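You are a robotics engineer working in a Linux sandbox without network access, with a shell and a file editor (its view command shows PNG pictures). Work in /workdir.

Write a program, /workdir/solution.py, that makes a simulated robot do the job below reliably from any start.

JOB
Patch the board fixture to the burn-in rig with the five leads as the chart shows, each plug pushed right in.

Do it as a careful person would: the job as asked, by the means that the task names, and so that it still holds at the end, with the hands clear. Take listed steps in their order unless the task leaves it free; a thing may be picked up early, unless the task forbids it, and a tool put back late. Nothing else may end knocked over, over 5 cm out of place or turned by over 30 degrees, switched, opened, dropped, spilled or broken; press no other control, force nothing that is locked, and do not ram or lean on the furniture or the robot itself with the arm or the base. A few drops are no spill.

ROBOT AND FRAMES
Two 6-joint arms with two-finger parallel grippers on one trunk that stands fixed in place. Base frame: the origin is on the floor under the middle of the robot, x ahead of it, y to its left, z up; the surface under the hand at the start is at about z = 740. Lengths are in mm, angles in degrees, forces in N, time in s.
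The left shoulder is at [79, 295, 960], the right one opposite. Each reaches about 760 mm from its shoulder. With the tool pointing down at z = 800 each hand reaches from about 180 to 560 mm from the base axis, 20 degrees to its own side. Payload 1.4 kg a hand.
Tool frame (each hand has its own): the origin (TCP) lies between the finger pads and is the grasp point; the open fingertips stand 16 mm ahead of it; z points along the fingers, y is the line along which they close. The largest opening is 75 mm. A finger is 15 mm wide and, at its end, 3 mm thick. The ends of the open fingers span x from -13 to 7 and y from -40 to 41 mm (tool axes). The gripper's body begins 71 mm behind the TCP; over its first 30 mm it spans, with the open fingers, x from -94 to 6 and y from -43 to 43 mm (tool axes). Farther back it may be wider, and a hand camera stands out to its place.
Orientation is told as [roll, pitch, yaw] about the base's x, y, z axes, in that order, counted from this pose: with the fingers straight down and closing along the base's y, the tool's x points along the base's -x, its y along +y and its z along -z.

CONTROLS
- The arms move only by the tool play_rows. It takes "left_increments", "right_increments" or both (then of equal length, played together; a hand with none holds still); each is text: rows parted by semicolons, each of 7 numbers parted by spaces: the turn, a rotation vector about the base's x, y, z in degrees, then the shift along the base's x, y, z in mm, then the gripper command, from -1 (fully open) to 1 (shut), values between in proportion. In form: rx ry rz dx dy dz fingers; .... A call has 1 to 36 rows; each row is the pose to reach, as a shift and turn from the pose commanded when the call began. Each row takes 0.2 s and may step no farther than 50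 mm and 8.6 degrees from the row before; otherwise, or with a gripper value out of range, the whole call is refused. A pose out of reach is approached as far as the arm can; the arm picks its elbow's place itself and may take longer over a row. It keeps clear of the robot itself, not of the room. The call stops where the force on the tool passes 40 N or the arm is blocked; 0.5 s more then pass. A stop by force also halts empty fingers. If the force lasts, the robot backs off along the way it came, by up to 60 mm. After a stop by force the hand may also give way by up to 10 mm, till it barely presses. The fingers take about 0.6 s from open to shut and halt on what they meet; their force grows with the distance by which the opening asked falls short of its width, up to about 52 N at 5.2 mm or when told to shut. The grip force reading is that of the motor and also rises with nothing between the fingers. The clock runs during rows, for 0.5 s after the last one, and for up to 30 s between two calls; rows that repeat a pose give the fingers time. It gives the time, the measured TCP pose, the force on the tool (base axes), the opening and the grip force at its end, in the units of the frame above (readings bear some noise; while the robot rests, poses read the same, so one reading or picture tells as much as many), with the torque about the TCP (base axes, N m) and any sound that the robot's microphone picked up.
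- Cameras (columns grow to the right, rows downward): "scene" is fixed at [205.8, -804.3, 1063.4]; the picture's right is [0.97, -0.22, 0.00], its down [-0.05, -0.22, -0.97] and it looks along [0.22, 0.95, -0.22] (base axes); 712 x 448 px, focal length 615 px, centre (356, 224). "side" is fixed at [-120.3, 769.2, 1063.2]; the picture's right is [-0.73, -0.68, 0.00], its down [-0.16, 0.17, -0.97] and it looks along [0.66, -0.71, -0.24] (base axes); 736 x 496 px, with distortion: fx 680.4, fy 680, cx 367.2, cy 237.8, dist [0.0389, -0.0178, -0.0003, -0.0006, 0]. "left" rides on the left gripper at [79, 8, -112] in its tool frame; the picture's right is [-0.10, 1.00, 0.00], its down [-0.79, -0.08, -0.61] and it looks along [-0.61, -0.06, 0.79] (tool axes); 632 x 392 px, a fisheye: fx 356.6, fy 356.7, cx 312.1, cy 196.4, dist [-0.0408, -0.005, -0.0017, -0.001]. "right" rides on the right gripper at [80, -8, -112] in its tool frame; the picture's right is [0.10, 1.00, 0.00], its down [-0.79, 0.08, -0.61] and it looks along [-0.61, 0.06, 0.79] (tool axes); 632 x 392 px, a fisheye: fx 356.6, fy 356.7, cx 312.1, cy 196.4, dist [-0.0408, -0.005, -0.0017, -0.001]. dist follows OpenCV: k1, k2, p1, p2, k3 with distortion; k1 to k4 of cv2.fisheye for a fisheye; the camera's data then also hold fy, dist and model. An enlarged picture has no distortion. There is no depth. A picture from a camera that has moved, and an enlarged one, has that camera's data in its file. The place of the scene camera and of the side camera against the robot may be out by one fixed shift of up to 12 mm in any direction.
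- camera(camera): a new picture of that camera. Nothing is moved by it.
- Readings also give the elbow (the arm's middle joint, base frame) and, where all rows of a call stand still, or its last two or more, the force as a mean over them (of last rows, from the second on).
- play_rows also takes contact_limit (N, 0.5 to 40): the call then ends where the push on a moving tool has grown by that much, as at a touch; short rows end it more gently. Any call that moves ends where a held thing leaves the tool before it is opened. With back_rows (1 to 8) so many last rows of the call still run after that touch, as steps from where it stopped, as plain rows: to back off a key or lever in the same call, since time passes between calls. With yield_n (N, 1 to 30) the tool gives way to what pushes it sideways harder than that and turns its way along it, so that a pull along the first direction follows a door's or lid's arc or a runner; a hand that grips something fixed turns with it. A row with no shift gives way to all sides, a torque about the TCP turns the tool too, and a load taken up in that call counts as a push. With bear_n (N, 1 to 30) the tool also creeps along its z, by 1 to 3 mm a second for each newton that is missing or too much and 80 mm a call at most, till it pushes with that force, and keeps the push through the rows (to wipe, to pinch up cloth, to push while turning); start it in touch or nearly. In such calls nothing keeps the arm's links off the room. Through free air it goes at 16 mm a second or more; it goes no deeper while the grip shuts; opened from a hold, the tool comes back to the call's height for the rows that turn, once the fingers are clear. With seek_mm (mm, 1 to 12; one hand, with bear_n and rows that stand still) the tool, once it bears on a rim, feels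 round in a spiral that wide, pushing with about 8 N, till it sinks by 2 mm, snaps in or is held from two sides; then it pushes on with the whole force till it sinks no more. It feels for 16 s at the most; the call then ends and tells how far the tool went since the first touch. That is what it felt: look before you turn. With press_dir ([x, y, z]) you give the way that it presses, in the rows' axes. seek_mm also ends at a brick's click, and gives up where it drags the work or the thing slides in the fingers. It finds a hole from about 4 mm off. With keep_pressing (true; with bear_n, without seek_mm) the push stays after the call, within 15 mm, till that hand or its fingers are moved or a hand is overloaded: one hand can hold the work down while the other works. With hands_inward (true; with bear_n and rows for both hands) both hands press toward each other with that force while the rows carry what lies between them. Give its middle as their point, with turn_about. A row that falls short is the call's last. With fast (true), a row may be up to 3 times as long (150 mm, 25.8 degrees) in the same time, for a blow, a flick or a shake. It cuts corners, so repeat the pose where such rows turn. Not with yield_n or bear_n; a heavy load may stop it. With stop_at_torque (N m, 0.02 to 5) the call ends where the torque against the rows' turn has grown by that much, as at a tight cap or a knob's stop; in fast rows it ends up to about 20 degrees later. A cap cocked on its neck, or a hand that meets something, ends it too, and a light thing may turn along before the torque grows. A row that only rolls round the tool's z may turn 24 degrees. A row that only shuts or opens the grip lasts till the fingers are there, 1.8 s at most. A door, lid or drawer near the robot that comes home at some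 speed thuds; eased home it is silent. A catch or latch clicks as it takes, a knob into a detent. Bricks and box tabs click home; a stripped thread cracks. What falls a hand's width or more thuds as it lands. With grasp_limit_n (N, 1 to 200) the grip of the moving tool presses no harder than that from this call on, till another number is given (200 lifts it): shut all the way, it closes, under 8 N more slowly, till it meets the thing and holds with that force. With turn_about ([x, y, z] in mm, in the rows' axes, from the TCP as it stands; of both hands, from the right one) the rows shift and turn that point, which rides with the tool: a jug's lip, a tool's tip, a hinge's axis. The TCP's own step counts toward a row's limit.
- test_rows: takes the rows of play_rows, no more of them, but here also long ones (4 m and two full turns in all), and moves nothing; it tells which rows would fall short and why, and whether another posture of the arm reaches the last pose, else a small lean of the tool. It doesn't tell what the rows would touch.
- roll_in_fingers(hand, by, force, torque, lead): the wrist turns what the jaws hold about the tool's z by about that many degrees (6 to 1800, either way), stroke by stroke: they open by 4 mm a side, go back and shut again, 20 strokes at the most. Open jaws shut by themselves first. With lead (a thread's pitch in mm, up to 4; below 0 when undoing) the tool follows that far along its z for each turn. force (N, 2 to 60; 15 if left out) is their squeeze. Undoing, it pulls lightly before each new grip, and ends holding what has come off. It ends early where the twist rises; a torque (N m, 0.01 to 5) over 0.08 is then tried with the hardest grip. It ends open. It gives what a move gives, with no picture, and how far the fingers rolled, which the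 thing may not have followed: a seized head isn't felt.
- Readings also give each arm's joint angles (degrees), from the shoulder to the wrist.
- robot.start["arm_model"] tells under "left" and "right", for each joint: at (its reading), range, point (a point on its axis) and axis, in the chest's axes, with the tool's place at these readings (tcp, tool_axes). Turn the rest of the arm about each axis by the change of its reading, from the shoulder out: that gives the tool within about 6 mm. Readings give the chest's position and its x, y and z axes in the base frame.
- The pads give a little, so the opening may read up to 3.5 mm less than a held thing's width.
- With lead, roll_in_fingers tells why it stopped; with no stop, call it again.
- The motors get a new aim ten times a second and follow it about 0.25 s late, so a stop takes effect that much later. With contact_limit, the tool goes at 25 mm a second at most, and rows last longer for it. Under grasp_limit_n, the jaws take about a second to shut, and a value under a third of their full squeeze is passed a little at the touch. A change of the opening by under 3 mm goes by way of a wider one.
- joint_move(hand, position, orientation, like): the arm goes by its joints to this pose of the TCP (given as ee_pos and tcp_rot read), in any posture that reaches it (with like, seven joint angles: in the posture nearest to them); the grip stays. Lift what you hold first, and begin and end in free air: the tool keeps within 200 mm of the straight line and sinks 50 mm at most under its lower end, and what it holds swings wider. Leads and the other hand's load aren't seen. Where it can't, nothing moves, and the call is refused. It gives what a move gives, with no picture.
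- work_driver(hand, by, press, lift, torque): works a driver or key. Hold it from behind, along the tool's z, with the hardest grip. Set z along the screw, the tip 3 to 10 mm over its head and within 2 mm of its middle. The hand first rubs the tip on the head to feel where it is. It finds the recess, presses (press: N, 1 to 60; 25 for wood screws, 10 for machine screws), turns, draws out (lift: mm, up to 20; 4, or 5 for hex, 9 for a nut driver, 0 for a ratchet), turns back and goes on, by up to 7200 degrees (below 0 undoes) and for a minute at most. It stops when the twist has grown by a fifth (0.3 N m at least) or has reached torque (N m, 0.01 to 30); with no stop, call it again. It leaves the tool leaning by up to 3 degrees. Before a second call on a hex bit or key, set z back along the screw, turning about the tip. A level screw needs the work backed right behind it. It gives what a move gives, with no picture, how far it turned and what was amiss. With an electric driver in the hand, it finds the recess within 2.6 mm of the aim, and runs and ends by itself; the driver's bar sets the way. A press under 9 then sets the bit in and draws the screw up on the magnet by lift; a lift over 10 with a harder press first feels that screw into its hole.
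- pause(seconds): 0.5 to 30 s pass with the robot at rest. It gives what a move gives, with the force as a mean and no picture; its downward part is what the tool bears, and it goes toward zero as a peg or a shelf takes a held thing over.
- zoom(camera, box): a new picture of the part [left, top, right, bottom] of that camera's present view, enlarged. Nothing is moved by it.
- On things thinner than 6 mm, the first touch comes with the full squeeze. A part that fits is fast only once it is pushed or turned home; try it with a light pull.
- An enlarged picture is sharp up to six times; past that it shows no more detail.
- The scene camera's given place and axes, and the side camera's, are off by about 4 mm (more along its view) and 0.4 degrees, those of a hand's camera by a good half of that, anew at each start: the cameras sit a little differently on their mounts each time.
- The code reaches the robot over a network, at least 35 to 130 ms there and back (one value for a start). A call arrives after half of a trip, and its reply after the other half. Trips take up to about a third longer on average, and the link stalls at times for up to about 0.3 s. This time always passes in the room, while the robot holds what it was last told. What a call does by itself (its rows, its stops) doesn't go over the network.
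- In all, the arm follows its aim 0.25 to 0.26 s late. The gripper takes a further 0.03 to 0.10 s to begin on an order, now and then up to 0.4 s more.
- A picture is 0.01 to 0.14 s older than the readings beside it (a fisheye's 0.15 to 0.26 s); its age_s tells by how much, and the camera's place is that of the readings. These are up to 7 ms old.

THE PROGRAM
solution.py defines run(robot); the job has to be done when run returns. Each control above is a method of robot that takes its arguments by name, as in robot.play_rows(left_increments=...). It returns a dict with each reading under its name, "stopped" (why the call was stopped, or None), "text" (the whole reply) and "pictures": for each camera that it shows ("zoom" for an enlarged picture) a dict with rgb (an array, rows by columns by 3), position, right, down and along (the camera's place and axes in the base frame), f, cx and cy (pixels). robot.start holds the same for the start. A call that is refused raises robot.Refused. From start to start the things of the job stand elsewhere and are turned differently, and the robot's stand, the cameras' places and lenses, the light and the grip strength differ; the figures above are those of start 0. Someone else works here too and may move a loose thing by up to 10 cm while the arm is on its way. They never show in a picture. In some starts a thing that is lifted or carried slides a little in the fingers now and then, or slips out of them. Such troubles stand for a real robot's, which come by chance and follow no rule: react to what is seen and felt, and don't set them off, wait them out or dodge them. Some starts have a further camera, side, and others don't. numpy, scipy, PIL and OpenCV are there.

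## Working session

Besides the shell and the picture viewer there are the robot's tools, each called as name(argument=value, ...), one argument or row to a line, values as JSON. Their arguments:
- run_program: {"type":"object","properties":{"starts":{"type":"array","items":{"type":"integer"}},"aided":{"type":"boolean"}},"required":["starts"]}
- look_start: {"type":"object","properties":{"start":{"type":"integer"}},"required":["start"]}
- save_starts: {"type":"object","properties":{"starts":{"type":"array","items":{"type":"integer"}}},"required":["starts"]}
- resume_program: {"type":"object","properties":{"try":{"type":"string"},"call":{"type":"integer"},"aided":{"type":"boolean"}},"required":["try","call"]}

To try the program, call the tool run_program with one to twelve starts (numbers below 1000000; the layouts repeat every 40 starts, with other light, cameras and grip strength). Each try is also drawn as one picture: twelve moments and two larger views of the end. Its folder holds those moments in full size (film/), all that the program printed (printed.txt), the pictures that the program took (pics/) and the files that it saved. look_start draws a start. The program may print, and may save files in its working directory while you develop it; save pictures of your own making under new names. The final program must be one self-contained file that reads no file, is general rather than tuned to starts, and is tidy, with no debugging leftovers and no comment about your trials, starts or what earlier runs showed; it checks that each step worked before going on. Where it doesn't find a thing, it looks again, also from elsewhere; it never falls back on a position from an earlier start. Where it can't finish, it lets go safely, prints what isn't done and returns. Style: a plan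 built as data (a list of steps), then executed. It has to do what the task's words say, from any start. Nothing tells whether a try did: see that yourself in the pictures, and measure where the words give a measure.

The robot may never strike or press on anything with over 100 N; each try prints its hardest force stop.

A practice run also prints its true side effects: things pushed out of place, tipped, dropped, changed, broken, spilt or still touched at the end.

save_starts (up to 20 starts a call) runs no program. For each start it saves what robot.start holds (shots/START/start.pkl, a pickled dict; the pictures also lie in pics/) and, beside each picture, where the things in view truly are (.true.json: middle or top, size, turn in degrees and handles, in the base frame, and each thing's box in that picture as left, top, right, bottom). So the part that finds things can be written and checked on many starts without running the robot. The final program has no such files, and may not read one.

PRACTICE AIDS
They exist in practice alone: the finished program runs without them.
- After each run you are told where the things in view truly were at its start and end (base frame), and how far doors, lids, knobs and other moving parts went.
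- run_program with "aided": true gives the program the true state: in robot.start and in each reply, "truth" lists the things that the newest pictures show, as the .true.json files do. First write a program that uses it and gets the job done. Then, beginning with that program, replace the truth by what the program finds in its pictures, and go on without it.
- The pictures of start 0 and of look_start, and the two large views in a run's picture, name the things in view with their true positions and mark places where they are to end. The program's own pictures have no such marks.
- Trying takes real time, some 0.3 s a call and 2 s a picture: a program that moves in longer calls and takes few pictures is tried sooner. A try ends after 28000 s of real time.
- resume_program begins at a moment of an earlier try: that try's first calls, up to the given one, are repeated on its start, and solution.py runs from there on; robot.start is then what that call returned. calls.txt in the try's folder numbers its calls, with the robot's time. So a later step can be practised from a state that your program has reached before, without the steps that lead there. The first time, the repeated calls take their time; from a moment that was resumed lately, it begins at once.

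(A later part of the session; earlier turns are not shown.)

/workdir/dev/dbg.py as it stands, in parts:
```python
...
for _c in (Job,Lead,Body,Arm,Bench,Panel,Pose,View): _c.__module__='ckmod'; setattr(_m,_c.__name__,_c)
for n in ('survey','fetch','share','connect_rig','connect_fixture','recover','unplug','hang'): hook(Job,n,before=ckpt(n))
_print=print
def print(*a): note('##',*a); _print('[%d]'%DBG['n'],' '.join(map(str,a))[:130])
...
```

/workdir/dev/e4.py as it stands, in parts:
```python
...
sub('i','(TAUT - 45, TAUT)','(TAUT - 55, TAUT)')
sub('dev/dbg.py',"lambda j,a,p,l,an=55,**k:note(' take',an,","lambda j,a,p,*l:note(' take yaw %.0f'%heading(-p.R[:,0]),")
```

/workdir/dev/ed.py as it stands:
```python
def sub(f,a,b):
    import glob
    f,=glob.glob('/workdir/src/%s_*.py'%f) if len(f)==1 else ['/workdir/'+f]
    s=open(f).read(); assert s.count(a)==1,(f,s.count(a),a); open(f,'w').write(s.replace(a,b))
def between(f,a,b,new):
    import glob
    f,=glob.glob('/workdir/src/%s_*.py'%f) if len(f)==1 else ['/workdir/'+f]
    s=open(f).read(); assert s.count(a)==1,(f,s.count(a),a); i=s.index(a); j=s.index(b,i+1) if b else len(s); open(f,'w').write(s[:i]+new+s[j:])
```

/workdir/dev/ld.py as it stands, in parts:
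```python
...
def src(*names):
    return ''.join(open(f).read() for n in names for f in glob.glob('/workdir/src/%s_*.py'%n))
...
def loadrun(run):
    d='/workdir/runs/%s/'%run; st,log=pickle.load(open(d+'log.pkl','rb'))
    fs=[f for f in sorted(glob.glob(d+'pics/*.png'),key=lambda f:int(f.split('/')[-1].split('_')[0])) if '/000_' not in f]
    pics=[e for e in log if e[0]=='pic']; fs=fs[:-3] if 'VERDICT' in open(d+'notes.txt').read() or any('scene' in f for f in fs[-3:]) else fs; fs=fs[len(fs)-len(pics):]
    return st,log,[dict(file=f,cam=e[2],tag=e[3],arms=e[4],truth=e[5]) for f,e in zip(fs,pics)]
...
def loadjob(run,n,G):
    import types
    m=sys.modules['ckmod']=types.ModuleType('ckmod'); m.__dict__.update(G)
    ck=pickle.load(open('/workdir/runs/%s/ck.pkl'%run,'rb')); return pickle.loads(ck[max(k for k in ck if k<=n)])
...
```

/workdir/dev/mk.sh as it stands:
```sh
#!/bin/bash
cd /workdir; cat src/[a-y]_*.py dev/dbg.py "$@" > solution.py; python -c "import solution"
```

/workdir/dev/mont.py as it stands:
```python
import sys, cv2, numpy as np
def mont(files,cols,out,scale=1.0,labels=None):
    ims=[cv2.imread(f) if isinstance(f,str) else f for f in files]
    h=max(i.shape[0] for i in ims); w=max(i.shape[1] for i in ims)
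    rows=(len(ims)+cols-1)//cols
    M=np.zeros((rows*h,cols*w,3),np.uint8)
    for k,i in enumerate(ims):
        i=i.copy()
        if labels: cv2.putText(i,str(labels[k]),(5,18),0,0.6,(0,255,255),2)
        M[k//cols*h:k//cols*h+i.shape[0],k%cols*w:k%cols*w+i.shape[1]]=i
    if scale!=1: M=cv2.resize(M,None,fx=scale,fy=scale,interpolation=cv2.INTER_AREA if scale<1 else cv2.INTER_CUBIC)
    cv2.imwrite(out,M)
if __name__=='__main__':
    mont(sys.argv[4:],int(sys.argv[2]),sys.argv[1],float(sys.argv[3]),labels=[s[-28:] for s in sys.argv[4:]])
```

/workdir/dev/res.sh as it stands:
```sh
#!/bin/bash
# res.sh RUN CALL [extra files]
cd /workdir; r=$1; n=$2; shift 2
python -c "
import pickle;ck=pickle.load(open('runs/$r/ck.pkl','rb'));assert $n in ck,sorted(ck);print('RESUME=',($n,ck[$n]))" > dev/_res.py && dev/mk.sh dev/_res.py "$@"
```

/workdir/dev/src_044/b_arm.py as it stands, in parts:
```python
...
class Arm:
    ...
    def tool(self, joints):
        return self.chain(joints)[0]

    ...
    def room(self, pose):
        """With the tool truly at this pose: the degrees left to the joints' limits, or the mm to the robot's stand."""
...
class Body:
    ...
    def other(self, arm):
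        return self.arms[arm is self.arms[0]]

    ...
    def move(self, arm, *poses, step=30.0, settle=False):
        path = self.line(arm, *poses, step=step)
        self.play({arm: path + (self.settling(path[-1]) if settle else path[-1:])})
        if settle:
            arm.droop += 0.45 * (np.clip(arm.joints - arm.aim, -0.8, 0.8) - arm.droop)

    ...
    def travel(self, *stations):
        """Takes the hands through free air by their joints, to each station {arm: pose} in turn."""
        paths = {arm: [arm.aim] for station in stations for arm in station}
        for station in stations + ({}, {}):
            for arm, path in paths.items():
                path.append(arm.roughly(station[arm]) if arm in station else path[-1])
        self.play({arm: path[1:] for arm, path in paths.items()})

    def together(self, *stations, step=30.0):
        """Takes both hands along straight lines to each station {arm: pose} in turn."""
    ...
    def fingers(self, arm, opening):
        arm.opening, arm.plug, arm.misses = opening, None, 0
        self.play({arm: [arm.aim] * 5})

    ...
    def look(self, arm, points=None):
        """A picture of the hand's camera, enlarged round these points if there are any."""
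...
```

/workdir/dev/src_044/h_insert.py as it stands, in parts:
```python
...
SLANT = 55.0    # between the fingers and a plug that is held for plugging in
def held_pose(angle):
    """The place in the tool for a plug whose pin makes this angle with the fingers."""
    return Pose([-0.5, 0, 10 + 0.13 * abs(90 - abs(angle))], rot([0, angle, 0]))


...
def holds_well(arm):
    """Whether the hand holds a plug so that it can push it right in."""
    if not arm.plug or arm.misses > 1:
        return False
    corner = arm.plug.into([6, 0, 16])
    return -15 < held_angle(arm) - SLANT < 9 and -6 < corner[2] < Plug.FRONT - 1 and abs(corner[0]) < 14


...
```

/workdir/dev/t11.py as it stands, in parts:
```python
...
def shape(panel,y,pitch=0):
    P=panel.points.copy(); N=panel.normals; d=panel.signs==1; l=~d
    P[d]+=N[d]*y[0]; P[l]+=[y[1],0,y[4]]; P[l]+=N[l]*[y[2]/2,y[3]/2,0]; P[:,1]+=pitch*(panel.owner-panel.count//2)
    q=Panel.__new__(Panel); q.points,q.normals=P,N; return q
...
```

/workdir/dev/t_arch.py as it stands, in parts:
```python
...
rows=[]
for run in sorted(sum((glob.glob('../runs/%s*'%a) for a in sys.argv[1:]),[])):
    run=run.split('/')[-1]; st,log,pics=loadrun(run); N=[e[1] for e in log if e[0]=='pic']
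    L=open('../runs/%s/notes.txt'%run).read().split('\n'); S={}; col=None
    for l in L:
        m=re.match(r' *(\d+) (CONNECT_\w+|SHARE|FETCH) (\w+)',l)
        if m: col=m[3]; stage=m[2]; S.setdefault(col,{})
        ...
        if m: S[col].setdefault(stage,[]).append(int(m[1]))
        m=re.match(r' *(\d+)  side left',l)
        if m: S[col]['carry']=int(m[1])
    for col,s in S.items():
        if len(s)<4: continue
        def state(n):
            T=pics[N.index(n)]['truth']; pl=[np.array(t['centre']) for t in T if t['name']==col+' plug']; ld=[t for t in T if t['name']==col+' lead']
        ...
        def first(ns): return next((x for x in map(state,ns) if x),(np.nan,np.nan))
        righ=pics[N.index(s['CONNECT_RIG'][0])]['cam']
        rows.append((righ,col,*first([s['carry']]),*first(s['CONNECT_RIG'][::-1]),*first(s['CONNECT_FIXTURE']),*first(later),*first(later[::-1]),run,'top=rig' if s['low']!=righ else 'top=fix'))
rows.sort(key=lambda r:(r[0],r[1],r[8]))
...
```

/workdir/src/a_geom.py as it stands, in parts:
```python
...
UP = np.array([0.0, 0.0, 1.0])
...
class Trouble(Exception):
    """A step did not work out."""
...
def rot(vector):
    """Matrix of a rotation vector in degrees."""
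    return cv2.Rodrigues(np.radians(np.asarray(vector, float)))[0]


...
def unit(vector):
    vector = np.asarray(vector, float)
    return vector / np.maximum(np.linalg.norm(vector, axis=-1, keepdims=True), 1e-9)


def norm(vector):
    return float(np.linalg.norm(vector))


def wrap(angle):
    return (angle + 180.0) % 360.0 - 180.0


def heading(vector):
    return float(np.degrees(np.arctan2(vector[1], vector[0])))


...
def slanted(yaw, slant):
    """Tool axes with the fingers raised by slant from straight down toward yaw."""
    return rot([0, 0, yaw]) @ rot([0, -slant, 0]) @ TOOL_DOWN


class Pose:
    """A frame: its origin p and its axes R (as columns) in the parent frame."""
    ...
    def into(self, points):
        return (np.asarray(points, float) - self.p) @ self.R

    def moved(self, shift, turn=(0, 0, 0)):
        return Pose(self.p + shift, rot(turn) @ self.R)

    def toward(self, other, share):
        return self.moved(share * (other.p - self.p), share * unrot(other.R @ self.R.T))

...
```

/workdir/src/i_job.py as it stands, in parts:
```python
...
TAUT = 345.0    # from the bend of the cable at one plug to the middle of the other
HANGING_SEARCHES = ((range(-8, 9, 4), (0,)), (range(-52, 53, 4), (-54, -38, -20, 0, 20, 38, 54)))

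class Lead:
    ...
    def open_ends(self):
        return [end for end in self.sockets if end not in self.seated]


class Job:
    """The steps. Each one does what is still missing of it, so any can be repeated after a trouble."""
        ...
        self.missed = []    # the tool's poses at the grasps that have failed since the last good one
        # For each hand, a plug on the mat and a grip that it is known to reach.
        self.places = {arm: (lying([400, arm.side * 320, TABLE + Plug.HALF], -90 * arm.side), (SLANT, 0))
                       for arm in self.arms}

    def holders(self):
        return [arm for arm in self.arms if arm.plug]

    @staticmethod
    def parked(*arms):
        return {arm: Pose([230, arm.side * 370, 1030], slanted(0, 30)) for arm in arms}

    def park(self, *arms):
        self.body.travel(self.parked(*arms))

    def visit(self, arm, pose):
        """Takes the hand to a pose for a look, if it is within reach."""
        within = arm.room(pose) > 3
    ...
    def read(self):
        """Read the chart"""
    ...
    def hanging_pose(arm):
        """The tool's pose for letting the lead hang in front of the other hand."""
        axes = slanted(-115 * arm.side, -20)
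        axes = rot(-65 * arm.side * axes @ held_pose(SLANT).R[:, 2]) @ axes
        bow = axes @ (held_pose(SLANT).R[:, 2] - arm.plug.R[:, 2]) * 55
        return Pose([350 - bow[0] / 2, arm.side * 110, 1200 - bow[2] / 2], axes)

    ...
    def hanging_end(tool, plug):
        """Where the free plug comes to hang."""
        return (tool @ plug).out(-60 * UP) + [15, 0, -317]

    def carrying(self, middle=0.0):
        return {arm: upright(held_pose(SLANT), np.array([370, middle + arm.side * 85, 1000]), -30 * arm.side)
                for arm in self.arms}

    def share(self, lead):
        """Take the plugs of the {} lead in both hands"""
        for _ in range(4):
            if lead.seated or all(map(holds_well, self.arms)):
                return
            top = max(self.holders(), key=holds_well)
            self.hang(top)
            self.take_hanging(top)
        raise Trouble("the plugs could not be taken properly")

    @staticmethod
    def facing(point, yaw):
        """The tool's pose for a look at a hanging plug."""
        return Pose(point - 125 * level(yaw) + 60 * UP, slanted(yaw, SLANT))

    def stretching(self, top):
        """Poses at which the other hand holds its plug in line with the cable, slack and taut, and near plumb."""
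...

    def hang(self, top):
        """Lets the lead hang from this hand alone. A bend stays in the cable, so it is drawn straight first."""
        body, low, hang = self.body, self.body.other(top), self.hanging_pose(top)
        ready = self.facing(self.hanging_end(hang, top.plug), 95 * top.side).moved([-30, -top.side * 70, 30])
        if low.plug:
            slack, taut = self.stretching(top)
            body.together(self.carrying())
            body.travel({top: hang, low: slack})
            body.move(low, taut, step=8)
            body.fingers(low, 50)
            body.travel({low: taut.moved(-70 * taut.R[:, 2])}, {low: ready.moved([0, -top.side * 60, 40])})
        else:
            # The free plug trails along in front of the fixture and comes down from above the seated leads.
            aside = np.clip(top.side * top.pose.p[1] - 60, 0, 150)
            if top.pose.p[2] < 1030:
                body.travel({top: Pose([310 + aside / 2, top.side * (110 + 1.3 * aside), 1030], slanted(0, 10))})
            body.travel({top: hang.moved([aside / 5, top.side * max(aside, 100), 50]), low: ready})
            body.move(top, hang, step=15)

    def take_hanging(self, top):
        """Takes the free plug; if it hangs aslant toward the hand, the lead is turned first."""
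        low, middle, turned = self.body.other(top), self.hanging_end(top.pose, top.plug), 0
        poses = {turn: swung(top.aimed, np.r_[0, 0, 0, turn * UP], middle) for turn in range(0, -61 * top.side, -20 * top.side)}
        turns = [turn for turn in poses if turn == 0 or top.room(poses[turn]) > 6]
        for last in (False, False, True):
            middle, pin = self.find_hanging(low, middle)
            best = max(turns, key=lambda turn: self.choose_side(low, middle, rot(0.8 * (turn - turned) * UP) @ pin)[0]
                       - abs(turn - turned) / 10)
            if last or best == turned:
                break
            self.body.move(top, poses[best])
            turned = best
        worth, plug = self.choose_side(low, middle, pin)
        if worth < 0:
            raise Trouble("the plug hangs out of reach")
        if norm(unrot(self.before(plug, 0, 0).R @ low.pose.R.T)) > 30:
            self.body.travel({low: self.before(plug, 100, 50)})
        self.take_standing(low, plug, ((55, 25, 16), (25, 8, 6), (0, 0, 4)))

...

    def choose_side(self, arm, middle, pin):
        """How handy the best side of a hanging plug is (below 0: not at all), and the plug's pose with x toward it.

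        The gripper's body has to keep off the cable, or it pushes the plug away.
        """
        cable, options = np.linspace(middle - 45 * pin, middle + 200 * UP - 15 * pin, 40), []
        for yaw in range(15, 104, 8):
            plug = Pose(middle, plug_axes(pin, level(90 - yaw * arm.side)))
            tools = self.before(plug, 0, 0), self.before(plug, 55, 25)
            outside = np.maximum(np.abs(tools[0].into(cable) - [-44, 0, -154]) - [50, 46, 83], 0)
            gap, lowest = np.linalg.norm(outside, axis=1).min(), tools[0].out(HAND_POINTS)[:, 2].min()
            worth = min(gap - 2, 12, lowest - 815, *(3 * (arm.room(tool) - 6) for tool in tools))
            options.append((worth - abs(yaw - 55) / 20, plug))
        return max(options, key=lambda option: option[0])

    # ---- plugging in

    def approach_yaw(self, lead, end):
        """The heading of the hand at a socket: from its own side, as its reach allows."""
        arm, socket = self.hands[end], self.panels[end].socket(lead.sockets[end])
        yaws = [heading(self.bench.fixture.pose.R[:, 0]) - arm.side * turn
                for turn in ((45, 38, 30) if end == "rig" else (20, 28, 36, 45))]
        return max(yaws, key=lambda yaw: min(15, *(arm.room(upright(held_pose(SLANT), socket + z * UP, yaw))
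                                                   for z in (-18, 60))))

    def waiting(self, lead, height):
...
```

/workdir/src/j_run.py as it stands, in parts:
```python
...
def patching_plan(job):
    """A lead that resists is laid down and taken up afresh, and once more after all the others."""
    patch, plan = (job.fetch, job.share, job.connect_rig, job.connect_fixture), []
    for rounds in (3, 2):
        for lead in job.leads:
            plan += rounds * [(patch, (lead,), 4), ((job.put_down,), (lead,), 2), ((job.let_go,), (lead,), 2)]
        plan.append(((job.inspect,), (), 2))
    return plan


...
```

```bash
cd /workdir/dev; cat halt_after.py; python - <<'E'
from ed import *
between('i','    def hang(self, top):','        else:\n            # The free plug trails','''    def stretch(self, top):
        """Draws a lead that both hands hold straight down from this one. Gives the other hand's pose."""
        low, (slack, taut) = self.body.other(top), self.stretching(top)
        if top.pose.p[2] < 1100:
            self.body.together(self.carrying())
        self.body.travel({top: self.hanging_pose(top), low: slack})
        self.body.move(low, taut, step=8)
        return taut

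    def hang(self, top):
        """Lets the lead hang from this hand alone. A bend stays in the cable, so it is drawn straight first."""
        body, low, hang = self.body, self.body.other(top), self.hanging_pose(top)
        ready = self.facing(self.hanging_end(hang, top.plug), 95 * top.side).moved([-30, -top.side * 70, 30])
        if low.plug:
            taut = self.stretch(top)
            body.fingers(low, 50)
            body.travel({low: taut.moved(-70 * taut.R[:, 2])}, {low: ready.moved([0, -top.side * 60, 40])})
''')
sub('i','''    # ---- plugging in

''','''    def shape(self, lead):
        """Shape the {} lead into an arch"""
        # The cable keeps the bend that it gets at the upper plug. At the rig, that bend makes
        # the arch lean away from the sockets that are still open, where a plug would pinch it.
        if not lead.seated:
            top, level_pair = self.hands["rig"], self.carrying()
            self.stretch(top)
            self.body.together({arm: pose.moved([0, 0, 120] if arm is top else [0, top.side * 70, -80])
                                for arm, pose in level_pair.items()}, level_pair)

    # ---- plugging in

''')
sub('j','job.fetch, job.share, job.connect_rig','job.fetch, job.share, job.shape, job.connect_rig')
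sub('dev/dbg.py',"'fetch','share','connect_rig'","'fetch','share','shape','connect_rig'")
E
cat > t1.py <<'E'
from ld import *
G={}; exec(src(*'abcdefghi'),G); globals().update(G)
for run,n in (('048_start43',133),('048_start43',210),('048_start49',344)):
  j=loadjob(run,n,G)
  if not all(a.plug for a in j.arms): 
    for a in j.arms: a.plug=held_pose(SLANT)
  for top in j.arms:
    low=j.body.other(top); slack,taut=j.stretching(top); C=j.carrying(); W={arm: pose.moved([0, 0, 120] if arm is top else [0, top.side * 70, -80]) for arm, pose in C.items()}
    S={top:j.hanging_pose(top),low:taut}
    print(top.name,S[top].p,taut.p,(taut@low.plug).R[:,2],heading(taut.R[:,2]),[[round(a.room(A[a].toward(B[a],s))) for A,B in ((S,W),(W,C)) for s in (0,.25,.5,.75)] for a in (top,low)])
E
python t1.py
```

```text
_seat=Job.seat
def _h(j,l,e):
    try: _seat(j,l,e)
    except Trouble as t: print(t)
    j.body.look(j.hands[e]); print(tnear(j.panels[e].socket(l.sockets[e])+12*UP)); raise Halt
Job.seat=_h
left [ 349.82  110.   1199.89] [326.49  46.42 868.01] [-0.04 -0.08 -1.  ] 60.00000000000001 [[20, 20, 24, 31, 41, 47, 54, 60], [48, 46, 45, 46, 47, 48, 49, 51]]
right [ 350.26 -110.   1200.02] [332.3  -41.52 864.4 ] [-0.05  0.07 -1.  ] -60.00000000000001 [[20, 19, 23, 30, 40, 46, 53, 60], [47, 45, 45, 45, 47, 48, 49, 51]]
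left [ 349.22  110.   1199.93] [332.58  47.23 864.13] [-0.04 -0.07 -1.  ] 60.00000000000001 [[20, 20, 24, 31, 41, 47, 54, 60], [47, 46, 45, 46, 47, 48, 49, 51]]
right [ 349.74 -110.   1200.09] [327.63 -45.25 866.48] [-0.06  0.07 -1.  ] -60.00000000000001 [[19, 19, 23, 30, 40, 46, 53, 60], [45, 44, 44, 45, 47, 48, 49, 51]]
left [ 350.  110. 1200.] [327.65  44.45 867.3 ] [-0.04 -0.08 -1.  ] 60.00000000000001 [[19, 19, 22, 30, 39, 46, 53, 59], [47, 46, 45, 46, 47, 48, 49, 51]]
right [ 350. -110. 1200.] [327.65 -44.45 867.3 ] [-0.04  0.08 -1.  ] -60.00000000000001 [[22, 22, 25, 32, 42, 49, 56, 61], [47, 46, 45, 46, 47, 48, 49, 51]]
```

```bash
cd /workdir/dev; sed -i "s/m=re.match(r' \*(\\\\d+) (CONNECT_\\\\w+|SHARE|FETCH) (\\\\w+)',l)/&/" t_arch.py; python - <<'E'
from ed import *
sub('dev/t_arch.py',"        if len(s)<4: continue\n","        if 'CONNECT_FIXTURE' not in s: continue\n")
sub('dev/t_arch.py',"'top=rig' if s['low']!=righ else 'top=fix'","'top=rig' if s.get('low',righ)!=righ else 'top=fix'")
sub('dev/ld.py',"    pics=[e for e in log if e[0]=='pic'];","    pics=[e for e in log if e[0]=='pic'];")
sub('dev/t_arch.py',"N=[e[1] for e in log if e[0]=='pic']","N=[e[1] for e in log if e[0]=='pic']")
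E
./res.sh 048_start43 133
```

```text
(no output)
```

resume_program(
  try="048_start43",
  call=133,
  aided=true,
)

```text
start 43: the program ran to its end; ended at 1706 s after 535 calls; force stops 0; side effects: none; picture: runs/049_start43/film.png
truly, at the start (base frame, mm): red lead middle [370.0, -271.0, 743.0]; red plug middle [424.0, -182.0, 746.0], turned -58.0 degrees; red plug middle [382.0, -168.0, 746.0], turned -51.0 degrees; black lead middle [664.0, 386.0, 743.0]; black plug middle [715.0, 296.0, 746.0], turned -76.0 degrees; black plug middle [673.0, 282.0, 746.0], turned -67.0 degrees; yellow lead middle [429.0, 406.0, 745.0]; yellow plug middle [408.0, 304.0, 746.0], turned -115.0 degrees; yellow plug middle [368.0, 323.0, 746.0], turned -115.0 degrees; blue lead middle [432.0, 387.0, 744.0]; blue plug middle [498.0, 308.0, 746.0], turned -175.0 degrees; blue plug middle [459.0, 288.0, 746.0], turned 165.0 degrees; white lead middle [585.0, -255.0, 743.0]; white plug middle [556.0, -155.0, 746.0], turned -30.0 degrees; white plug middle [517.0, -176.0, 746.0], turned -26.0 degrees
truly, at the end (base frame, mm): red lead middle [525.0, 110.0, 845.0]; red plug middle [555.0, 178.0, 808.0], turned -46.0 degrees; red plug middle [453.0, 150.0, 784.0], turned 22.0 degrees; black lead middle [534.0, 38.0, 845.0]; black plug middle [453.0, 70.0, 784.0], turned -159.0 degrees; black plug middle [555.0, 106.0, 808.0], turned 133.0 degrees; yellow lead middle [513.0, 20.0, 832.0]; yellow plug middle [453.0, 110.0, 784.0], turned -162.0 degrees; yellow plug middle [555.0, 34.0, 808.0], turned 133.0 degrees; blue lead middle [540.0, -11.0, 838.0]; blue plug middle [555.0, 70.0, 808.0], turned -47.0 degrees; blue plug middle [453.0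, -10.0, 784.0], turned 21.0 degrees; white lead middle [524.0, 24.0, 829.0]; white plug middle [453.0, 30.0, 784.0], turned 20.0 degrees; white plug middle [555.0, -38.0, 808.0], turned -47.0 degrees
[306] Pick up the blue lead: the fingers missed the plug
[334] Pick up the blue lead: the blue plug is no longer there
[362] Pick up the blue lead: the fingers missed the plug
[665] All leads are patched as the chart shows.
[665] VERDICT 10 seen; OK
```

```bash
cd /workdir/dev; python t_arch.py 049; grep -n "RAKE\| side \|SHAPE" ../runs/049_start43/notes.txt | cut -c1-130; python - <<'E'
from ld import *
st,log,pics=loadrun('049_start43')
for k,e in enumerate(log[:8]):
    if e[0]=='move': r=e[2]; print(k,np.array(r['left_ee_pos']).round(),np.array(r['left_ft_force']).round(),np.array(r['right_ee_pos']).round(),np.array(r['right_ft_force']).round())
print([e[1] for e in log if e[0]=='pic' and e[3] in('inspect',)],[e[1] for e in log if e[0]=='pic'][:12])
E
ls ../runs/049_start43/film | head -20
```

```text
l black  carry  -44  64 | rig  -51  44 | over  -57  42 | done  -57  49 | end  -57  49 049_start43 top=rig
l blue   carry  -40  66 | rig  -49  44 | over  -54  42 | done  -54  42 | end  -54  42 049_start43 top=rig
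l red    carry  -44  67 | rig  -50  54 | over  -56  46 | done  -58  49 | end  -58  49 049_start43 top=fix
l white  carry   33  38 | rig   27  39 | over   30  36 | done   32  40 | end   34  33 049_start43 top=fix
l yellow carry  -50  52 | rig  -49  30 | over  -37  31 | done  -37  37 | end  -36  36 049_start43 top=rig
6: 133 SHAPE white
9: 139  side left [ 1.6 -0.1 13.4] a55 s-0 r1 seen [49.8] sh0.88 sc0.79 pin [ 2.8 -1.5] T:whi [-7.1 -3.1  0.4] t4
11: 140  side right [-4.1  0.3 19.7] a54 s-0 r-0 seen [53.1] sh0.85 sc0.78 pin [1.4 0.5] T:whi [-11.6  -2.9   1.7] t2
43: 214 SHAPE yellow
46: 219  side left [ 2.6 -0.2 20. ] a57 s-0 r-1 seen [55.3] sh0.95 sc0.91 pin [-1.8  1.5] T:yel [-8.8 -3.7  0.8] t2
48: 220  side right [-0.2  0.3 14.6] a55 s-0 r-28 seen [55.1] sh0.83 sc0.82 pin [-0.8 -0.6] T:yel [-8.9 -1.7  1.2] t1
58: 236  RAKE 1
68: 253  RAKE -1
155: 454 SHAPE blue
158: 459  side left [-0.2 -0.3 17.8] a56 s-0 r0 seen [53.5] sh1.00 sc0.90 pin [-1.5  0.8] T:blu [-9.1 -2.9  0.6] t0
160: 460  side right [-0.   0.3 14.2] a55 s0 r1 seen [55.7] sh0.80 sc0.78 pin [-0.5 -0. ] T:blu [-8.2 -2.7  0.8] t1
193: 531 SHAPE black
196: 536  side left [-3.1  0.  17.3] a55 s0 r-1 seen [53.9] sh0.71 sc0.85 pin [0.5 0. ] T:bla [-7.1 -4.3  1.3] t1
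198: 537  side right [-1.6  0.3 15.8] a55 s0 r-0 seen [53.4] sh0.80 sc0.82 pin [-0.2 -0.4] T:bla [-8.8 -2.6  1. ] t0
231: 610 SHAPE red
234: 616  side left [ 0.3 -0.1 16.5] a56 s-0 r-1 seen [55.9] sh1.00 sc0.91 pin [ 1.  -0.7] T:red [-6.8 -3.9  1.6] t0
236: 617  side right [-2.5  0.7 15.1] a54 s1 r-0 seen [53.3] sh0.68 sc0.81 pin [-1.   0.8] T:red [-7.6 -2.6  0. ] t0
0 [ 357.   84. 1024.] [ 0. -0. -2.] [ 358.  -96. 1025.] [1. 2. 1.]
1 [ 347.  105. 1201.] [-0.  2. -4.] [327.  41. 918.] [-1. -1. -0.]
2 [ 346.  106. 1200.] [ 0.  2. -3.] [332.  50. 880.] [1. 0. 3.]
3 [ 357.   88. 1030.] [ 1. -1.  1.] [ 359.  -92. 1019.] [ 1.  1. -0.]
4 [ 352.   70. 1026.] [-1.  2. -1.] [ 363. -112. 1033.] [1. 2. 2.]
7 [550. -36. 892.] [0. 1. 1.] [ 401. -103.  851.] [0. 0. 2.]
[657, 659, 662, 664] [139, 140, 143, 145, 147, 149, 153, 161, 163, 165, 167, 171]
00_0s.png
01_58s.png
02_107s.png
03_193s.png
04_279s.png
05_437s.png
06_606s.png
07_884s.png
08_1042s.png
09_1282s.png
10_1501s.png
11_1706s.png
```

```bash
cd /workdir/dev; cat > t_arch2.py <<'E'
from ld import *
import re
G={}; exec(src(*'abcdefgh'),G); globals().update({k:v for k,v in G.items() if k[0]!='_'})
def carry(a,b):
    c=np.cross(a,b); return rot(unit(c)*np.degrees(np.arctan2(norm(c),a@b)))
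def ang(u,v,ax): return np.degrees(np.arctan2(np.cross(u,v)@ax,u@v))
rows=[]
for run in sorted(sum((glob.glob('../runs/%s*'%a) for a in sys.argv[1:]),[])):
    run=run.split('/')[-1]; st,log,pics=loadrun(run); N=[e[1] for e in log if e[0]=='pic']
    L=open('../runs/%s/notes.txt'%run).read().split('\n'); S={}; col=None; stage=None
    for l in L:
        m=re.match(r' *(\d+) (CONNECT_\w+|SHARE|FETCH) (\w+)',l)
        if m: col=m[3]; stage=m[2]; S.setdefault(col,{'n':0})
        m=re.match(r' *(\d+)  held (\w+).*?\] a(-?\d+) s\S+ r(-?\d+)',l)
        if m and stage=='SHARE': S[col]['held']=int(m[1]),m[2]; S[col]['n']+=1
        if m and stage=='FETCH': S[col]['pick']=int(m[1]),m[2],int(m[3]); S[col]['n']=0
        m=re.match(r' *(\d+)  take yaw (\S+) tilt (\S+) az (\S+)',l)
        if m and stage=='SHARE': S[col]['take']=[float(x) for x in m.groups()[1:]]
        m=re.match(r' *(\d+)  side left',l)
        if m: S[col].setdefault('carry',int(m[1]))
    for col,s in S.items():
        if not all(k in s for k in('held','pick','carry')) or s['n']!=1 or s['carry']<s['held'][0]: continue
        n,low=s['held']; top='left' if low=='right' else 'right'; sd=1 if top=='left' else -1; A=pics[N.index(n)]['arms']; nxt=pics[N.index(n)+1]['arms']
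        T=Pose(*A[top]['tool'])@Pose(*A[top]['plug']); B=Pose(*A[low]['tool'])@Pose(*nxt[low]['plug'])
        ty=Pose(*A[top]['tool']).R[:,1]; by=Pose(*A[low]['tool']).R[:,1]
        y=carry(-UP,B.R[:,2])@carry(-T.R[:,2],-UP)@ty; c0=ang(y,by,B.R[:,2])
        p=pics[N.index(s['pick'][0])]; tool=Pose(*p['arms'][s['pick'][1]]['tool'])
        pl=[np.array(t['centre']) for t in p['truth'] if t['name']==col+' plug']; pl.sort(key=lambda c:norm(c-tool.p))
        if len(pl)<2:
            for q in pics[:N.index(s['pick'][0])][::-1]:
                pl=[np.array(t['centre']) for t in q['truth'] if t['name']==col+' plug']; pl.sort(key=lambda c:norm(c-tool.p))
                if len(pl)==2: break
        u=tool.into(pl[1])[1]*sd
        Tr=pics[N.index(s['carry'])]['truth']; pl=[np.array(t['centre']) for t in Tr if t['name']==col+' plug']; ld=[t for t in Tr if t['name']==col+' lead']
        if len(pl)<2: continue
        d=np.array(ld[0]['centre'])-(pl[0]+pl[1])/2
        rows.append((np.sign(u),wrap(c0*sd),u,d[0],d[2],s['take'][0]*sd,s['take'][1],s['pick'][2],col,top,run))
rows.sort()
for r in rows: print('c0 %4.0f U %4.0f  fwd %4.0f z %3.0f  yaw %3.0f tilt %2.0f a%d'%r[1:8],*r[8:])
E
python t_arch2.py 036 039 044 048 049 | sed 's/_start/_/'
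```

```text
c0  -15 U  -75  fwd   32 z  77  yaw  55 tilt  3 a54 red right 044_40
c0  -15 U  -31  fwd   32 z  77  yaw  55 tilt  4 a55 black left 044_15
c0  -15 U  -32  fwd   32 z  78  yaw  55 tilt  3 a55 red right 044_8
c0  -15 U  -34  fwd   28 z  79  yaw  55 tilt  3 a55 white right 044_8
c0  -14 U  -50  fwd   30 z  79  yaw  55 tilt  3 a56 red right 044_47
c0  -13 U  -98  fwd   30 z  78  yaw  55 tilt  3 a55 white right 044_40
c0  123 U  -13  fwd   -5 z  87  yaw  55 tilt  2 a54 blue left 039_50
c0  124 U  -32  fwd   44 z  64  yaw  55 tilt  3 a55 black left 049_43
c0  124 U  -47  fwd   44 z  68  yaw  55 tilt  3 a55 blue left 044_8
c0  124 U -124  fwd   46 z  59  yaw  55 tilt  6 a55 black left 048_48
c0  124 U  -28  fwd   46 z  66  yaw  55 tilt  4 a55 black left 039_15
c0  124 U -158  fwd   48 z  56  yaw  55 tilt  6 a55 black left 044_8
c0  124 U  -54  fwd   45 z  68  yaw  55 tilt  4 a55 red right 048_62
c0  124 U  -45  fwd   46 z  68  yaw  55 tilt  3 a55 yellow left 039_66
c0  124 U  -49  fwd   44 z  70  yaw  55 tilt  3 a55 blue left 048_48
c0  124 U  -43  fwd   43 z  70  yaw  55 tilt  2 a55 blue left 048_49
c0  124 U  -44  fwd   36 z  23  yaw  55 tilt  1 a54 yellow left 039_40
c0  125 U  -49  fwd   44 z  68  yaw  55 tilt  3 a55 white right 039_50
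c0  125 U  -55  fwd   -2 z  88  yaw  55 tilt  4 a54 white right 048_43
c0  125 U  -50  fwd   45 z  64  yaw  55 tilt  2 a55 black left 039_66
c0  125 U  -35  fwd   44 z  70  yaw  55 tilt  4 a55 red right 039_8
c0  125 U -106  fwd   43 z  68  yaw  55 tilt  4 a54 red right 039_66
c0  125 U -153  fwd   47 z  62  yaw  55 tilt  6 a55 black left 039_8
c0  125 U -185  fwd   46 z  64  yaw  55 tilt  3 a54 black left 044_40
c0  125 U  -53  fwd   44 z  69  yaw  55 tilt  3 a56 blue left 044_40
c0  125 U  -38  fwd   46 z  63  yaw  55 tilt  3 a55 yellow left 039_50
c0  125 U  -35  fwd   43 z  70  yaw  55 tilt  4 a55 blue left 039_15
c0  125 U  -32  fwd   42 z  71  yaw  55 tilt  4 a55 blue left 044_15
c0  125 U  -51  fwd   45 z  67  yaw  55 tilt  3 a56 white right 044_49
c0  125 U  -32  fwd   44 z  67  yaw  55 tilt  3 a55 black left 039_50
c0  125 U  -32  fwd   46 z  66  yaw  55 tilt  3 a56 black left 048_84
c0  125 U  -40  fwd   46 z  65  yaw  55 tilt  2 a52 black left 048_43
c0  126 U  -47  fwd   44 z  68  yaw  55 tilt  3 a55 black left 048_62
c0  126 U  -69  fwd   46 z  66  yaw  55 tilt  3 a55 red right 039_40
c0  126 U  -35  fwd    8 z  88  yaw  55 tilt  2 a55 red right 039_50
c0  126 U  -47  fwd   44 z  67  yaw  55 tilt  4 a54 red right 049_43
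c0  126 U  -51  fwd   44 z  70  yaw  55 tilt  5 a55 red right 048_84
c0  126 U  -45  fwd   45 z  68  yaw  55 tilt  2 a56 blue left 044_47
c0  126 U  -33  fwd   44 z  69  yaw  55 tilt  3 a54 red right 048_48
c0  126 U -104  fwd   44 z  69  yaw  55 tilt  3 a55 white right 039_40
c0  126 U  -52  fwd   44 z  68  yaw  55 tilt  3 a56 white right 048_49
c0  126 U  -39  fwd   44 z  70  yaw  55 tilt  3 a55 black left 048_49
c0  126 U -153  fwd   40 z  66  yaw  55 tilt  2 a56 blue left 049_43
c0  126 U  -44  fwd   45 z  68  yaw  55 tilt  3 a56 blue left 039_66
c0  126 U  -39  fwd   44 z  69  yaw  55 tilt  4 a56 yellow left 039_54
c0  126 U  -34  fwd   46 z  68  yaw  55 tilt  4 a55 white right 048_48
c0  126 U -119  fwd   45 z  68  yaw  55 tilt  3 a55 black left 039_54
c0  126 U  -51  fwd   44 z  68  yaw  55 tilt  3 a56 white right 048_62
c0  126 U -127  fwd  -12 z  85  yaw  55 tilt  4 a55 black left 039_40
c0  127 U -196  fwd   45 z  68  yaw  55 tilt  3 a55 white right 039_54
c0  127 U  -45  fwd   50 z  52  yaw  55 tilt  2 a57 yellow left 049_43
c0  127 U  -44  fwd   50 z  52  yaw  55 tilt  3 a57 yellow left 048_43
c0  127 U  -56  fwd   44 z  68  yaw  55 tilt  3 a55 blue left 039_40
c0  129 U  -54  fwd   42 z  70  yaw  55 tilt  3 a57 white right 048_84
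c0  -16 U   42  fwd    2 z  16  yaw  55 tilt  3 a55 yellow left 044_40
c0  -15 U   44  fwd    4 z  15  yaw  55 tilt  2 a55 white right 044_47
c0  -15 U   44  fwd    4 z  16  yaw  55 tilt  3 a54 yellow left 044_47
c0  -14 U   48  fwd    4 z  16  yaw  55 tilt  2 a55 red right 044_15
c0  -14 U   47  fwd   -6 z  16  yaw  55 tilt  3 a54 yellow left 044_8
c0  -14 U   35  fwd    4 z  17  yaw  55 tilt  3 a55 red right 044_49
c0  -13 U   51  fwd    4 z  16  yaw  55 tilt  2 a56 black left 044_49
c0  -13 U   45  fwd    3 z  16  yaw  55 tilt  2 a55 yellow left 044_49
c0  121 U   45  fwd    2 z  88  yaw  55 tilt  4 a52 yellow left 048_62
c0  122 U   48  fwd    3 z  87  yaw  55 tilt  3 a53 yellow left 048_48
c0  123 U   50  fwd    1 z  87  yaw  55 tilt  3 a54 blue left 048_84
c0  123 U   48  fwd    5 z  88  yaw  55 tilt  3 a53 yellow left 048_84
c0  124 U   40  fwd  -14 z  83  yaw  55 tilt  5 a54 blue left 048_62
c0  124 U   45  fwd    4 z  87  yaw  55 tilt  3 a54 yellow left 039_8
c0  124 U   47  fwd   -6 z  87  yaw  55 tilt  3 a54 black left 044_47
c0  125 U   59  fwd   -6 z  86  yaw  55 tilt  3 a55 red right 048_43
c0  125 U   37  fwd    4 z  88  yaw  55 tilt  4 a55 red right 048_49
c0  125 U   42  fwd  -12 z  84  yaw  55 tilt  3 a55 red right 039_54
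c0  125 U   49  fwd  -26 z  72  yaw  55 tilt  4 a55 blue left 039_54
c0  126 U   53  fwd   -4 z  87  yaw  55 tilt  3 a55 white right 039_8
c0  126 U  111  fwd    4 z  88  yaw  55 tilt  4 a55 white right 044_15
c0  126 U   49  fwd   -0 z  88  yaw  55 tilt  4 a55 red right 039_15
```

```bash
cd /workdir/dev; python - <<'E'
from ed import *
between('i','    def stretch(self, top):','        else:\n            # The free plug trails','''    def hang(self, top):
        """Lets the lead hang from this hand alone. A bend stays in the cable, so it is drawn straight first."""
        body, low, hang = self.body, self.body.other(top), self.hanging_pose(top)
        ready = self.facing(self.hanging_end(hang, top.plug), 95 * top.side).moved([-30, -top.side * 70, 30])
        if low.plug:
            slack, taut = self.stretching(top)
            body.together(self.carrying())
            body.travel({top: hang, low: slack})
            body.move(low, taut, step=8)
            body.fingers(low, 50)
            body.travel({low: taut.moved(-70 * taut.R[:, 2])}, {low: ready.moved([0, -top.side * 60, 40])})
''')
between('i','    def shape(self, lead):','    # ---- plugging in','')
sub('j','job.share, job.shape,','job.share,')
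sub('dev/dbg.py',"'share','shape',","'share',")
between('i','    def share(self, lead):','    @staticmethod\n    def facing','''    def share(self, lead):
        """Take the plugs of the {} lead in both hands"""
        # A lead that last hung from the rig's hand arches away from the sockets that are still open.
        # From the other hand it tends to fall over them, where the next plugs would pinch it.
        more = any(other.open_ends() for other in self.leads if other is not lead)
        for turn in range(5):
            falls = more and turn < 3 and self.hands["fixture"].pose.p[2] > 1100
            if lead.seated or all(map(holds_well, self.arms)) and not falls:
                return
            top = max(self.holders(), key=lambda arm: (holds_well(arm), arm is self.hands["rig"]))
            self.hang(top)
            self.take_hanging(top, SQUARE_YAW if more and top is self.hands["fixture"] else EASY_YAW)
        raise Trouble("the plugs could not be taken properly")

''')
sub('i','def take_hanging(self, top):','def take_hanging(self, top, liked):')
sub('i','''            best = max(turns, key=lambda turn: self.choose_side(low, middle, rot(0.8 * (turn - turned) * UP) @ pin)[0]
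                       - abs(turn - turned) / 10)''','''            pins = {turn: rot(0.8 * (turn - turned) * UP) @ pin for turn in turns}
            best = max(turns, key=lambda turn: self.choose_side(low, middle, pins[turn], liked)[0] - abs(turn - turned) / 10)''')
sub('i','self.choose_side(low, middle, pin)\n','self.choose_side(low, middle, pin, liked)\n')
sub('i','def choose_side(self, arm, middle, pin):','def choose_side(self, arm, middle, pin, liked):')
sub('i','abs(yaw - 55) / 20','abs(yaw - liked) / 20')
sub('i','HANGING_SEARCHES = (','''# Headings of the hand that takes a hanging plug; the second one grips it square to the cable's own curl.
EASY_YAW, SQUARE_YAW = 55, 95
HANGING_SEARCHES = (''')
E
cat > halt_lead.py <<'E'
_cf=Job.connect_fixture
@functools.wraps(_cf)
def _h(j,l):
    _cf(j,l); a=j.hands['rig']; j.body.travel({a:Pose([330,a.side*200,1030],slanted(-30*a.side,10))}); j.body.look(a); raise Halt
Job.connect_fixture=_h
E
./res.sh 048_start43 116 dev/halt_lead.py
```

```text
(no output)
```

resume_program(
  try="048_start43",
  call=116,
  aided=true,
)

```text
start 43: the program ran to its end; ended at 497 s after 79 calls; force stops 0; side effects: none; picture: runs/050_start43/film.png
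truly, at the start (base frame, mm): red lead middle [370.0, -271.0, 743.0]; red plug middle [424.0, -182.0, 746.0], turned -58.0 degrees; red plug middle [382.0, -168.0, 746.0], turned -51.0 degrees; black lead middle [664.0, 386.0, 743.0]; black plug middle [715.0, 296.0, 746.0], turned -76.0 degrees; black plug middle [673.0, 282.0, 746.0], turned -67.0 degrees; yellow lead middle [429.0, 406.0, 745.0]; yellow plug middle [408.0, 304.0, 746.0], turned -115.0 degrees; yellow plug middle [368.0, 323.0, 746.0], turned -115.0 degrees; blue lead middle [432.0, 387.0, 744.0]; blue plug middle [498.0, 308.0, 746.0], turned -175.0 degrees; blue plug middle [459.0, 288.0, 746.0], turned 165.0 degrees; white lead middle [585.0, -255.0, 743.0]; white plug middle [556.0, -155.0, 746.0], turned -30.0 degrees; white plug middle [517.0, -176.0, 746.0], turned -26.0 degrees
truly, at the end (base frame, mm): red lead middle [368.0, -272.0, 743.0]; red plug middle [424.0, -182.0, 746.0], turned 7.0 degrees; red plug middle [373.0, -169.0, 746.0], turned 115.0 degrees; black lead middle [664.0, 386.0, 743.0]; black plug middle [715.0, 296.0, 746.0], turned -76.0 degrees; black plug middle [673.0, 282.0, 746.0], turned -67.0 degrees; yellow lead middle [429.0, 406.0, 745.0]; yellow plug middle [408.0, 304.0, 746.0], turned -115.0 degrees; yellow plug middle [368.0, 323.0, 746.0], turned -115.0 degrees; blue lead middle [432.0, 387.0, 744.0]; blue plug middle [498.0, 308.0, 746.0], turned -175.0 degrees; blue plug middle [459.0, 288.0, 746.0], turned 165.0 degrees; white lead middle [495.0, 6.0, 820.0]; white plug middle [453.0, 30.0, 784.0], turned -69.0 degrees; white plug middle [555.0, -38.0, 808.0], turned -47.0 degrees
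```

```bash
cd /workdir/dev; r=$(ls ../runs | tail -1); python t_arch.py ${r:0:3}; grep -v " tip " ../runs/$r/notes.txt | cut -c1-140 | tail -32
```

```text
l white  carry   -1  24 | rig    5  24 | over    7  21 | done    3  24 | end    3  24 050_start43 top=rig
 116 SURVEY
 116 fix [460.   73.5 771.2] 0.7 [7, 5]
 116 chart [('white', 0, 1), ('yellow', 2, 3), ('blue', 3, 0), ('black', 4, 2), ('red', 6, 4)] [664.3 -14.6 740.2] -2
 116 FETCH white
 116 SHARE white
 116 HANG
 122  standing 40 [363.4 -64.3 874.9] [ 5.  -9.1 -8.4] tilt [2.6 1.8] sh0.70 sc0.66 T:whi [-6.4 11.3  4.1] t3
 125  standing 40 [371.6 -59.3 877.9] [13.1 -4.1 -5.4] tilt [-0.7 -0.3] sh0.76 sc0.67 T:whi [-14.6   6.3   1.1] t3
 126  take yaw -95 tilt 4 az -60
 128  standing 16 [364.1 -52.  879.3] [-1.   0.7  0.5] tilt [ 1.7 -4.2] sh0.90 sc0.76 T:whi [-7.1 -1.  -0.3] t3
 130  standing 6 [363.8 -51.3 879.4] [-0.3  0.6  0.1] tilt [ 1.6 -4.5] sh0.92 sc0.76 T:whi [-6.8 -1.7 -0.4] t3
 132  standing 4 [361.3 -52.7 879.9] [-2.5 -1.4  0.5] tilt [ 1.6 -3.9] sh0.75 sc0.65 T:whi [-6.3 -1.3 -0.9] t3
 134  held left 11.1 [-3.6 -0.3 18.8] a55 s-0 r1 from [-2.  -1.5 16.3] a55 s-0 r0 sh0.75 sc0.67
 134 HANG
 142  standing 40 [347.8  61.2 875.1] [ -8.8   5.3 -11. ] tilt [20.  2.] sh0.78 sc0.71 T:whi [ -3.8 -10.2   3.9] t21
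 145  standing 40 [352.6  56.4 878.5] [-4.   0.5 -7.6] tilt [16.8 11. ] sh0.78 sc0.61 T:whi [-8.6 -5.4  0.5] t21
 146  take yaw 87 tilt 21 az 34
 148  standing 16 [351.   55.1 878.6] [1.4 1.9 0.1] tilt [17.3 13.4] sh0.86 sc0.67 T:whi [-7.  -4.1  0.4] t21
 150  standing 6 [350.6  57.2 879.5] [-0.5  2.1  0.9] tilt [17.2 11.9] sh0.84 sc0.73 T:whi [-6.6 -6.2 -0.5] t21
 152  standing 4 [350.9  56.3 879.5] [ 0.3 -0.9  0. ] tilt [17.4 12.4] sh0.82 sc0.70 T:whi [-6.9 -5.3 -0.5] t21
 154  held right 11.1 [-0.3  0.3 15.4] a55 s0 r-1 from [-0.4 -0.4 13.8] a55 s-0 r0 sh0.80 sc0.73
 154 CONNECT_RIG white
 156  standing 16 [ 377.2   64.1 1011.5] [ 2.8  1.5 -8.9] tilt [-5.   3.7] sh0.85 sc0.79 T:whi [-10.2  -7.1  10.5] t5
 156  side left [-3.6 -0.3 18.8] a55 s-0 r1 seen [59.3] sh0.85 sc0.79 pin [-4.5  4.5] T:whi [-7.3 -5.6  1.6] t5
 157  standing 16 [ 371.8 -103.7 1017.3] [ 3.  -0.8  2.1] tilt [-0.4 -1.4] sh0.83 sc0.80 T:whi [-13.8  -0.3  -1.3] t1
 157  side right [-0.3  0.3 15.4] a55 s0 r-1 seen [55.4] sh0.83 sc0.80 pin [-0.8 -0.3] T:whi [-10.8  -1.1   0.8] t1
 167   STOP None [('heard', 'snap')]
 168   STOP stopped in row 10 (left hand): the arm was blocked; the commanded pose is now the measured one []
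 175 CONNECT_FIXTURE white
 185   STOP None [('heard', 'snap')]
```

```bash
cd /workdir; ls src dev runs | tail -120; wc -l src/*.py
```

```text
x4.py
x5.py
x6.py
x7.py
x8.py
x_taut.py
xa.py
y1.py
y2.py
y3.py
z1.py
z2.py
z3.py
z4.py
z5.py
z6.py
z7.py
z8.py

runs:
003_start0
004_start0
005_start0
006_start0
007_start1
007_start11
007_start6
008_start12
008_start2
009_start12
009_start2
010_start0
011_start0
011_start40
011_start80
012_start1
013_start0
014_start0
015_start0
016_start0
017_start0
017_start41
018_start0
019_start0
020_start0
021_start19
022_start19
023_start19
024_start12
024_start26
024_start3
024_start9
025_start1
025_start10
025_start14
025_start23
025_start28
025_start6
026_start19
026_start3
027_start19
028_start19
029_start1
029_start14
029_start19
029_start3
030_start1
030_start10
030_start14
030_start26
030_start3
030_start6
031_start6
032_start14
033_start14
034_start14
035_start14
036_start0
036_start10
036_start14
036_start26
036_start3
036_start6
037_start3
038_start0
039_start15
039_start40
039_start50
039_start54
039_start66
039_start8
040_start8
041_start8
042_start15
043_start8
044_start15
044_start40
044_start43
044_start47
044_start49
044_start8
048_start43
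048_start48
048_start49
048_start62
048_start84
049_start43
050_start43

src:
a_geom.py
b_arm.py
c_board.py
d_site.py
e_plug.py
f_chart.py
g_search.py
h_insert.py
i_job.py
j_run.py
  157 src/a_geom.py
  285 src/b_arm.py
  216 src/c_board.py
  147 src/d_site.py
  124 src/e_plug.py
   67 src/f_chart.py
   68 src/g_search.py
  171 src/h_insert.py
  570 src/i_job.py
   35 src/j_run.py
 1840 total
```

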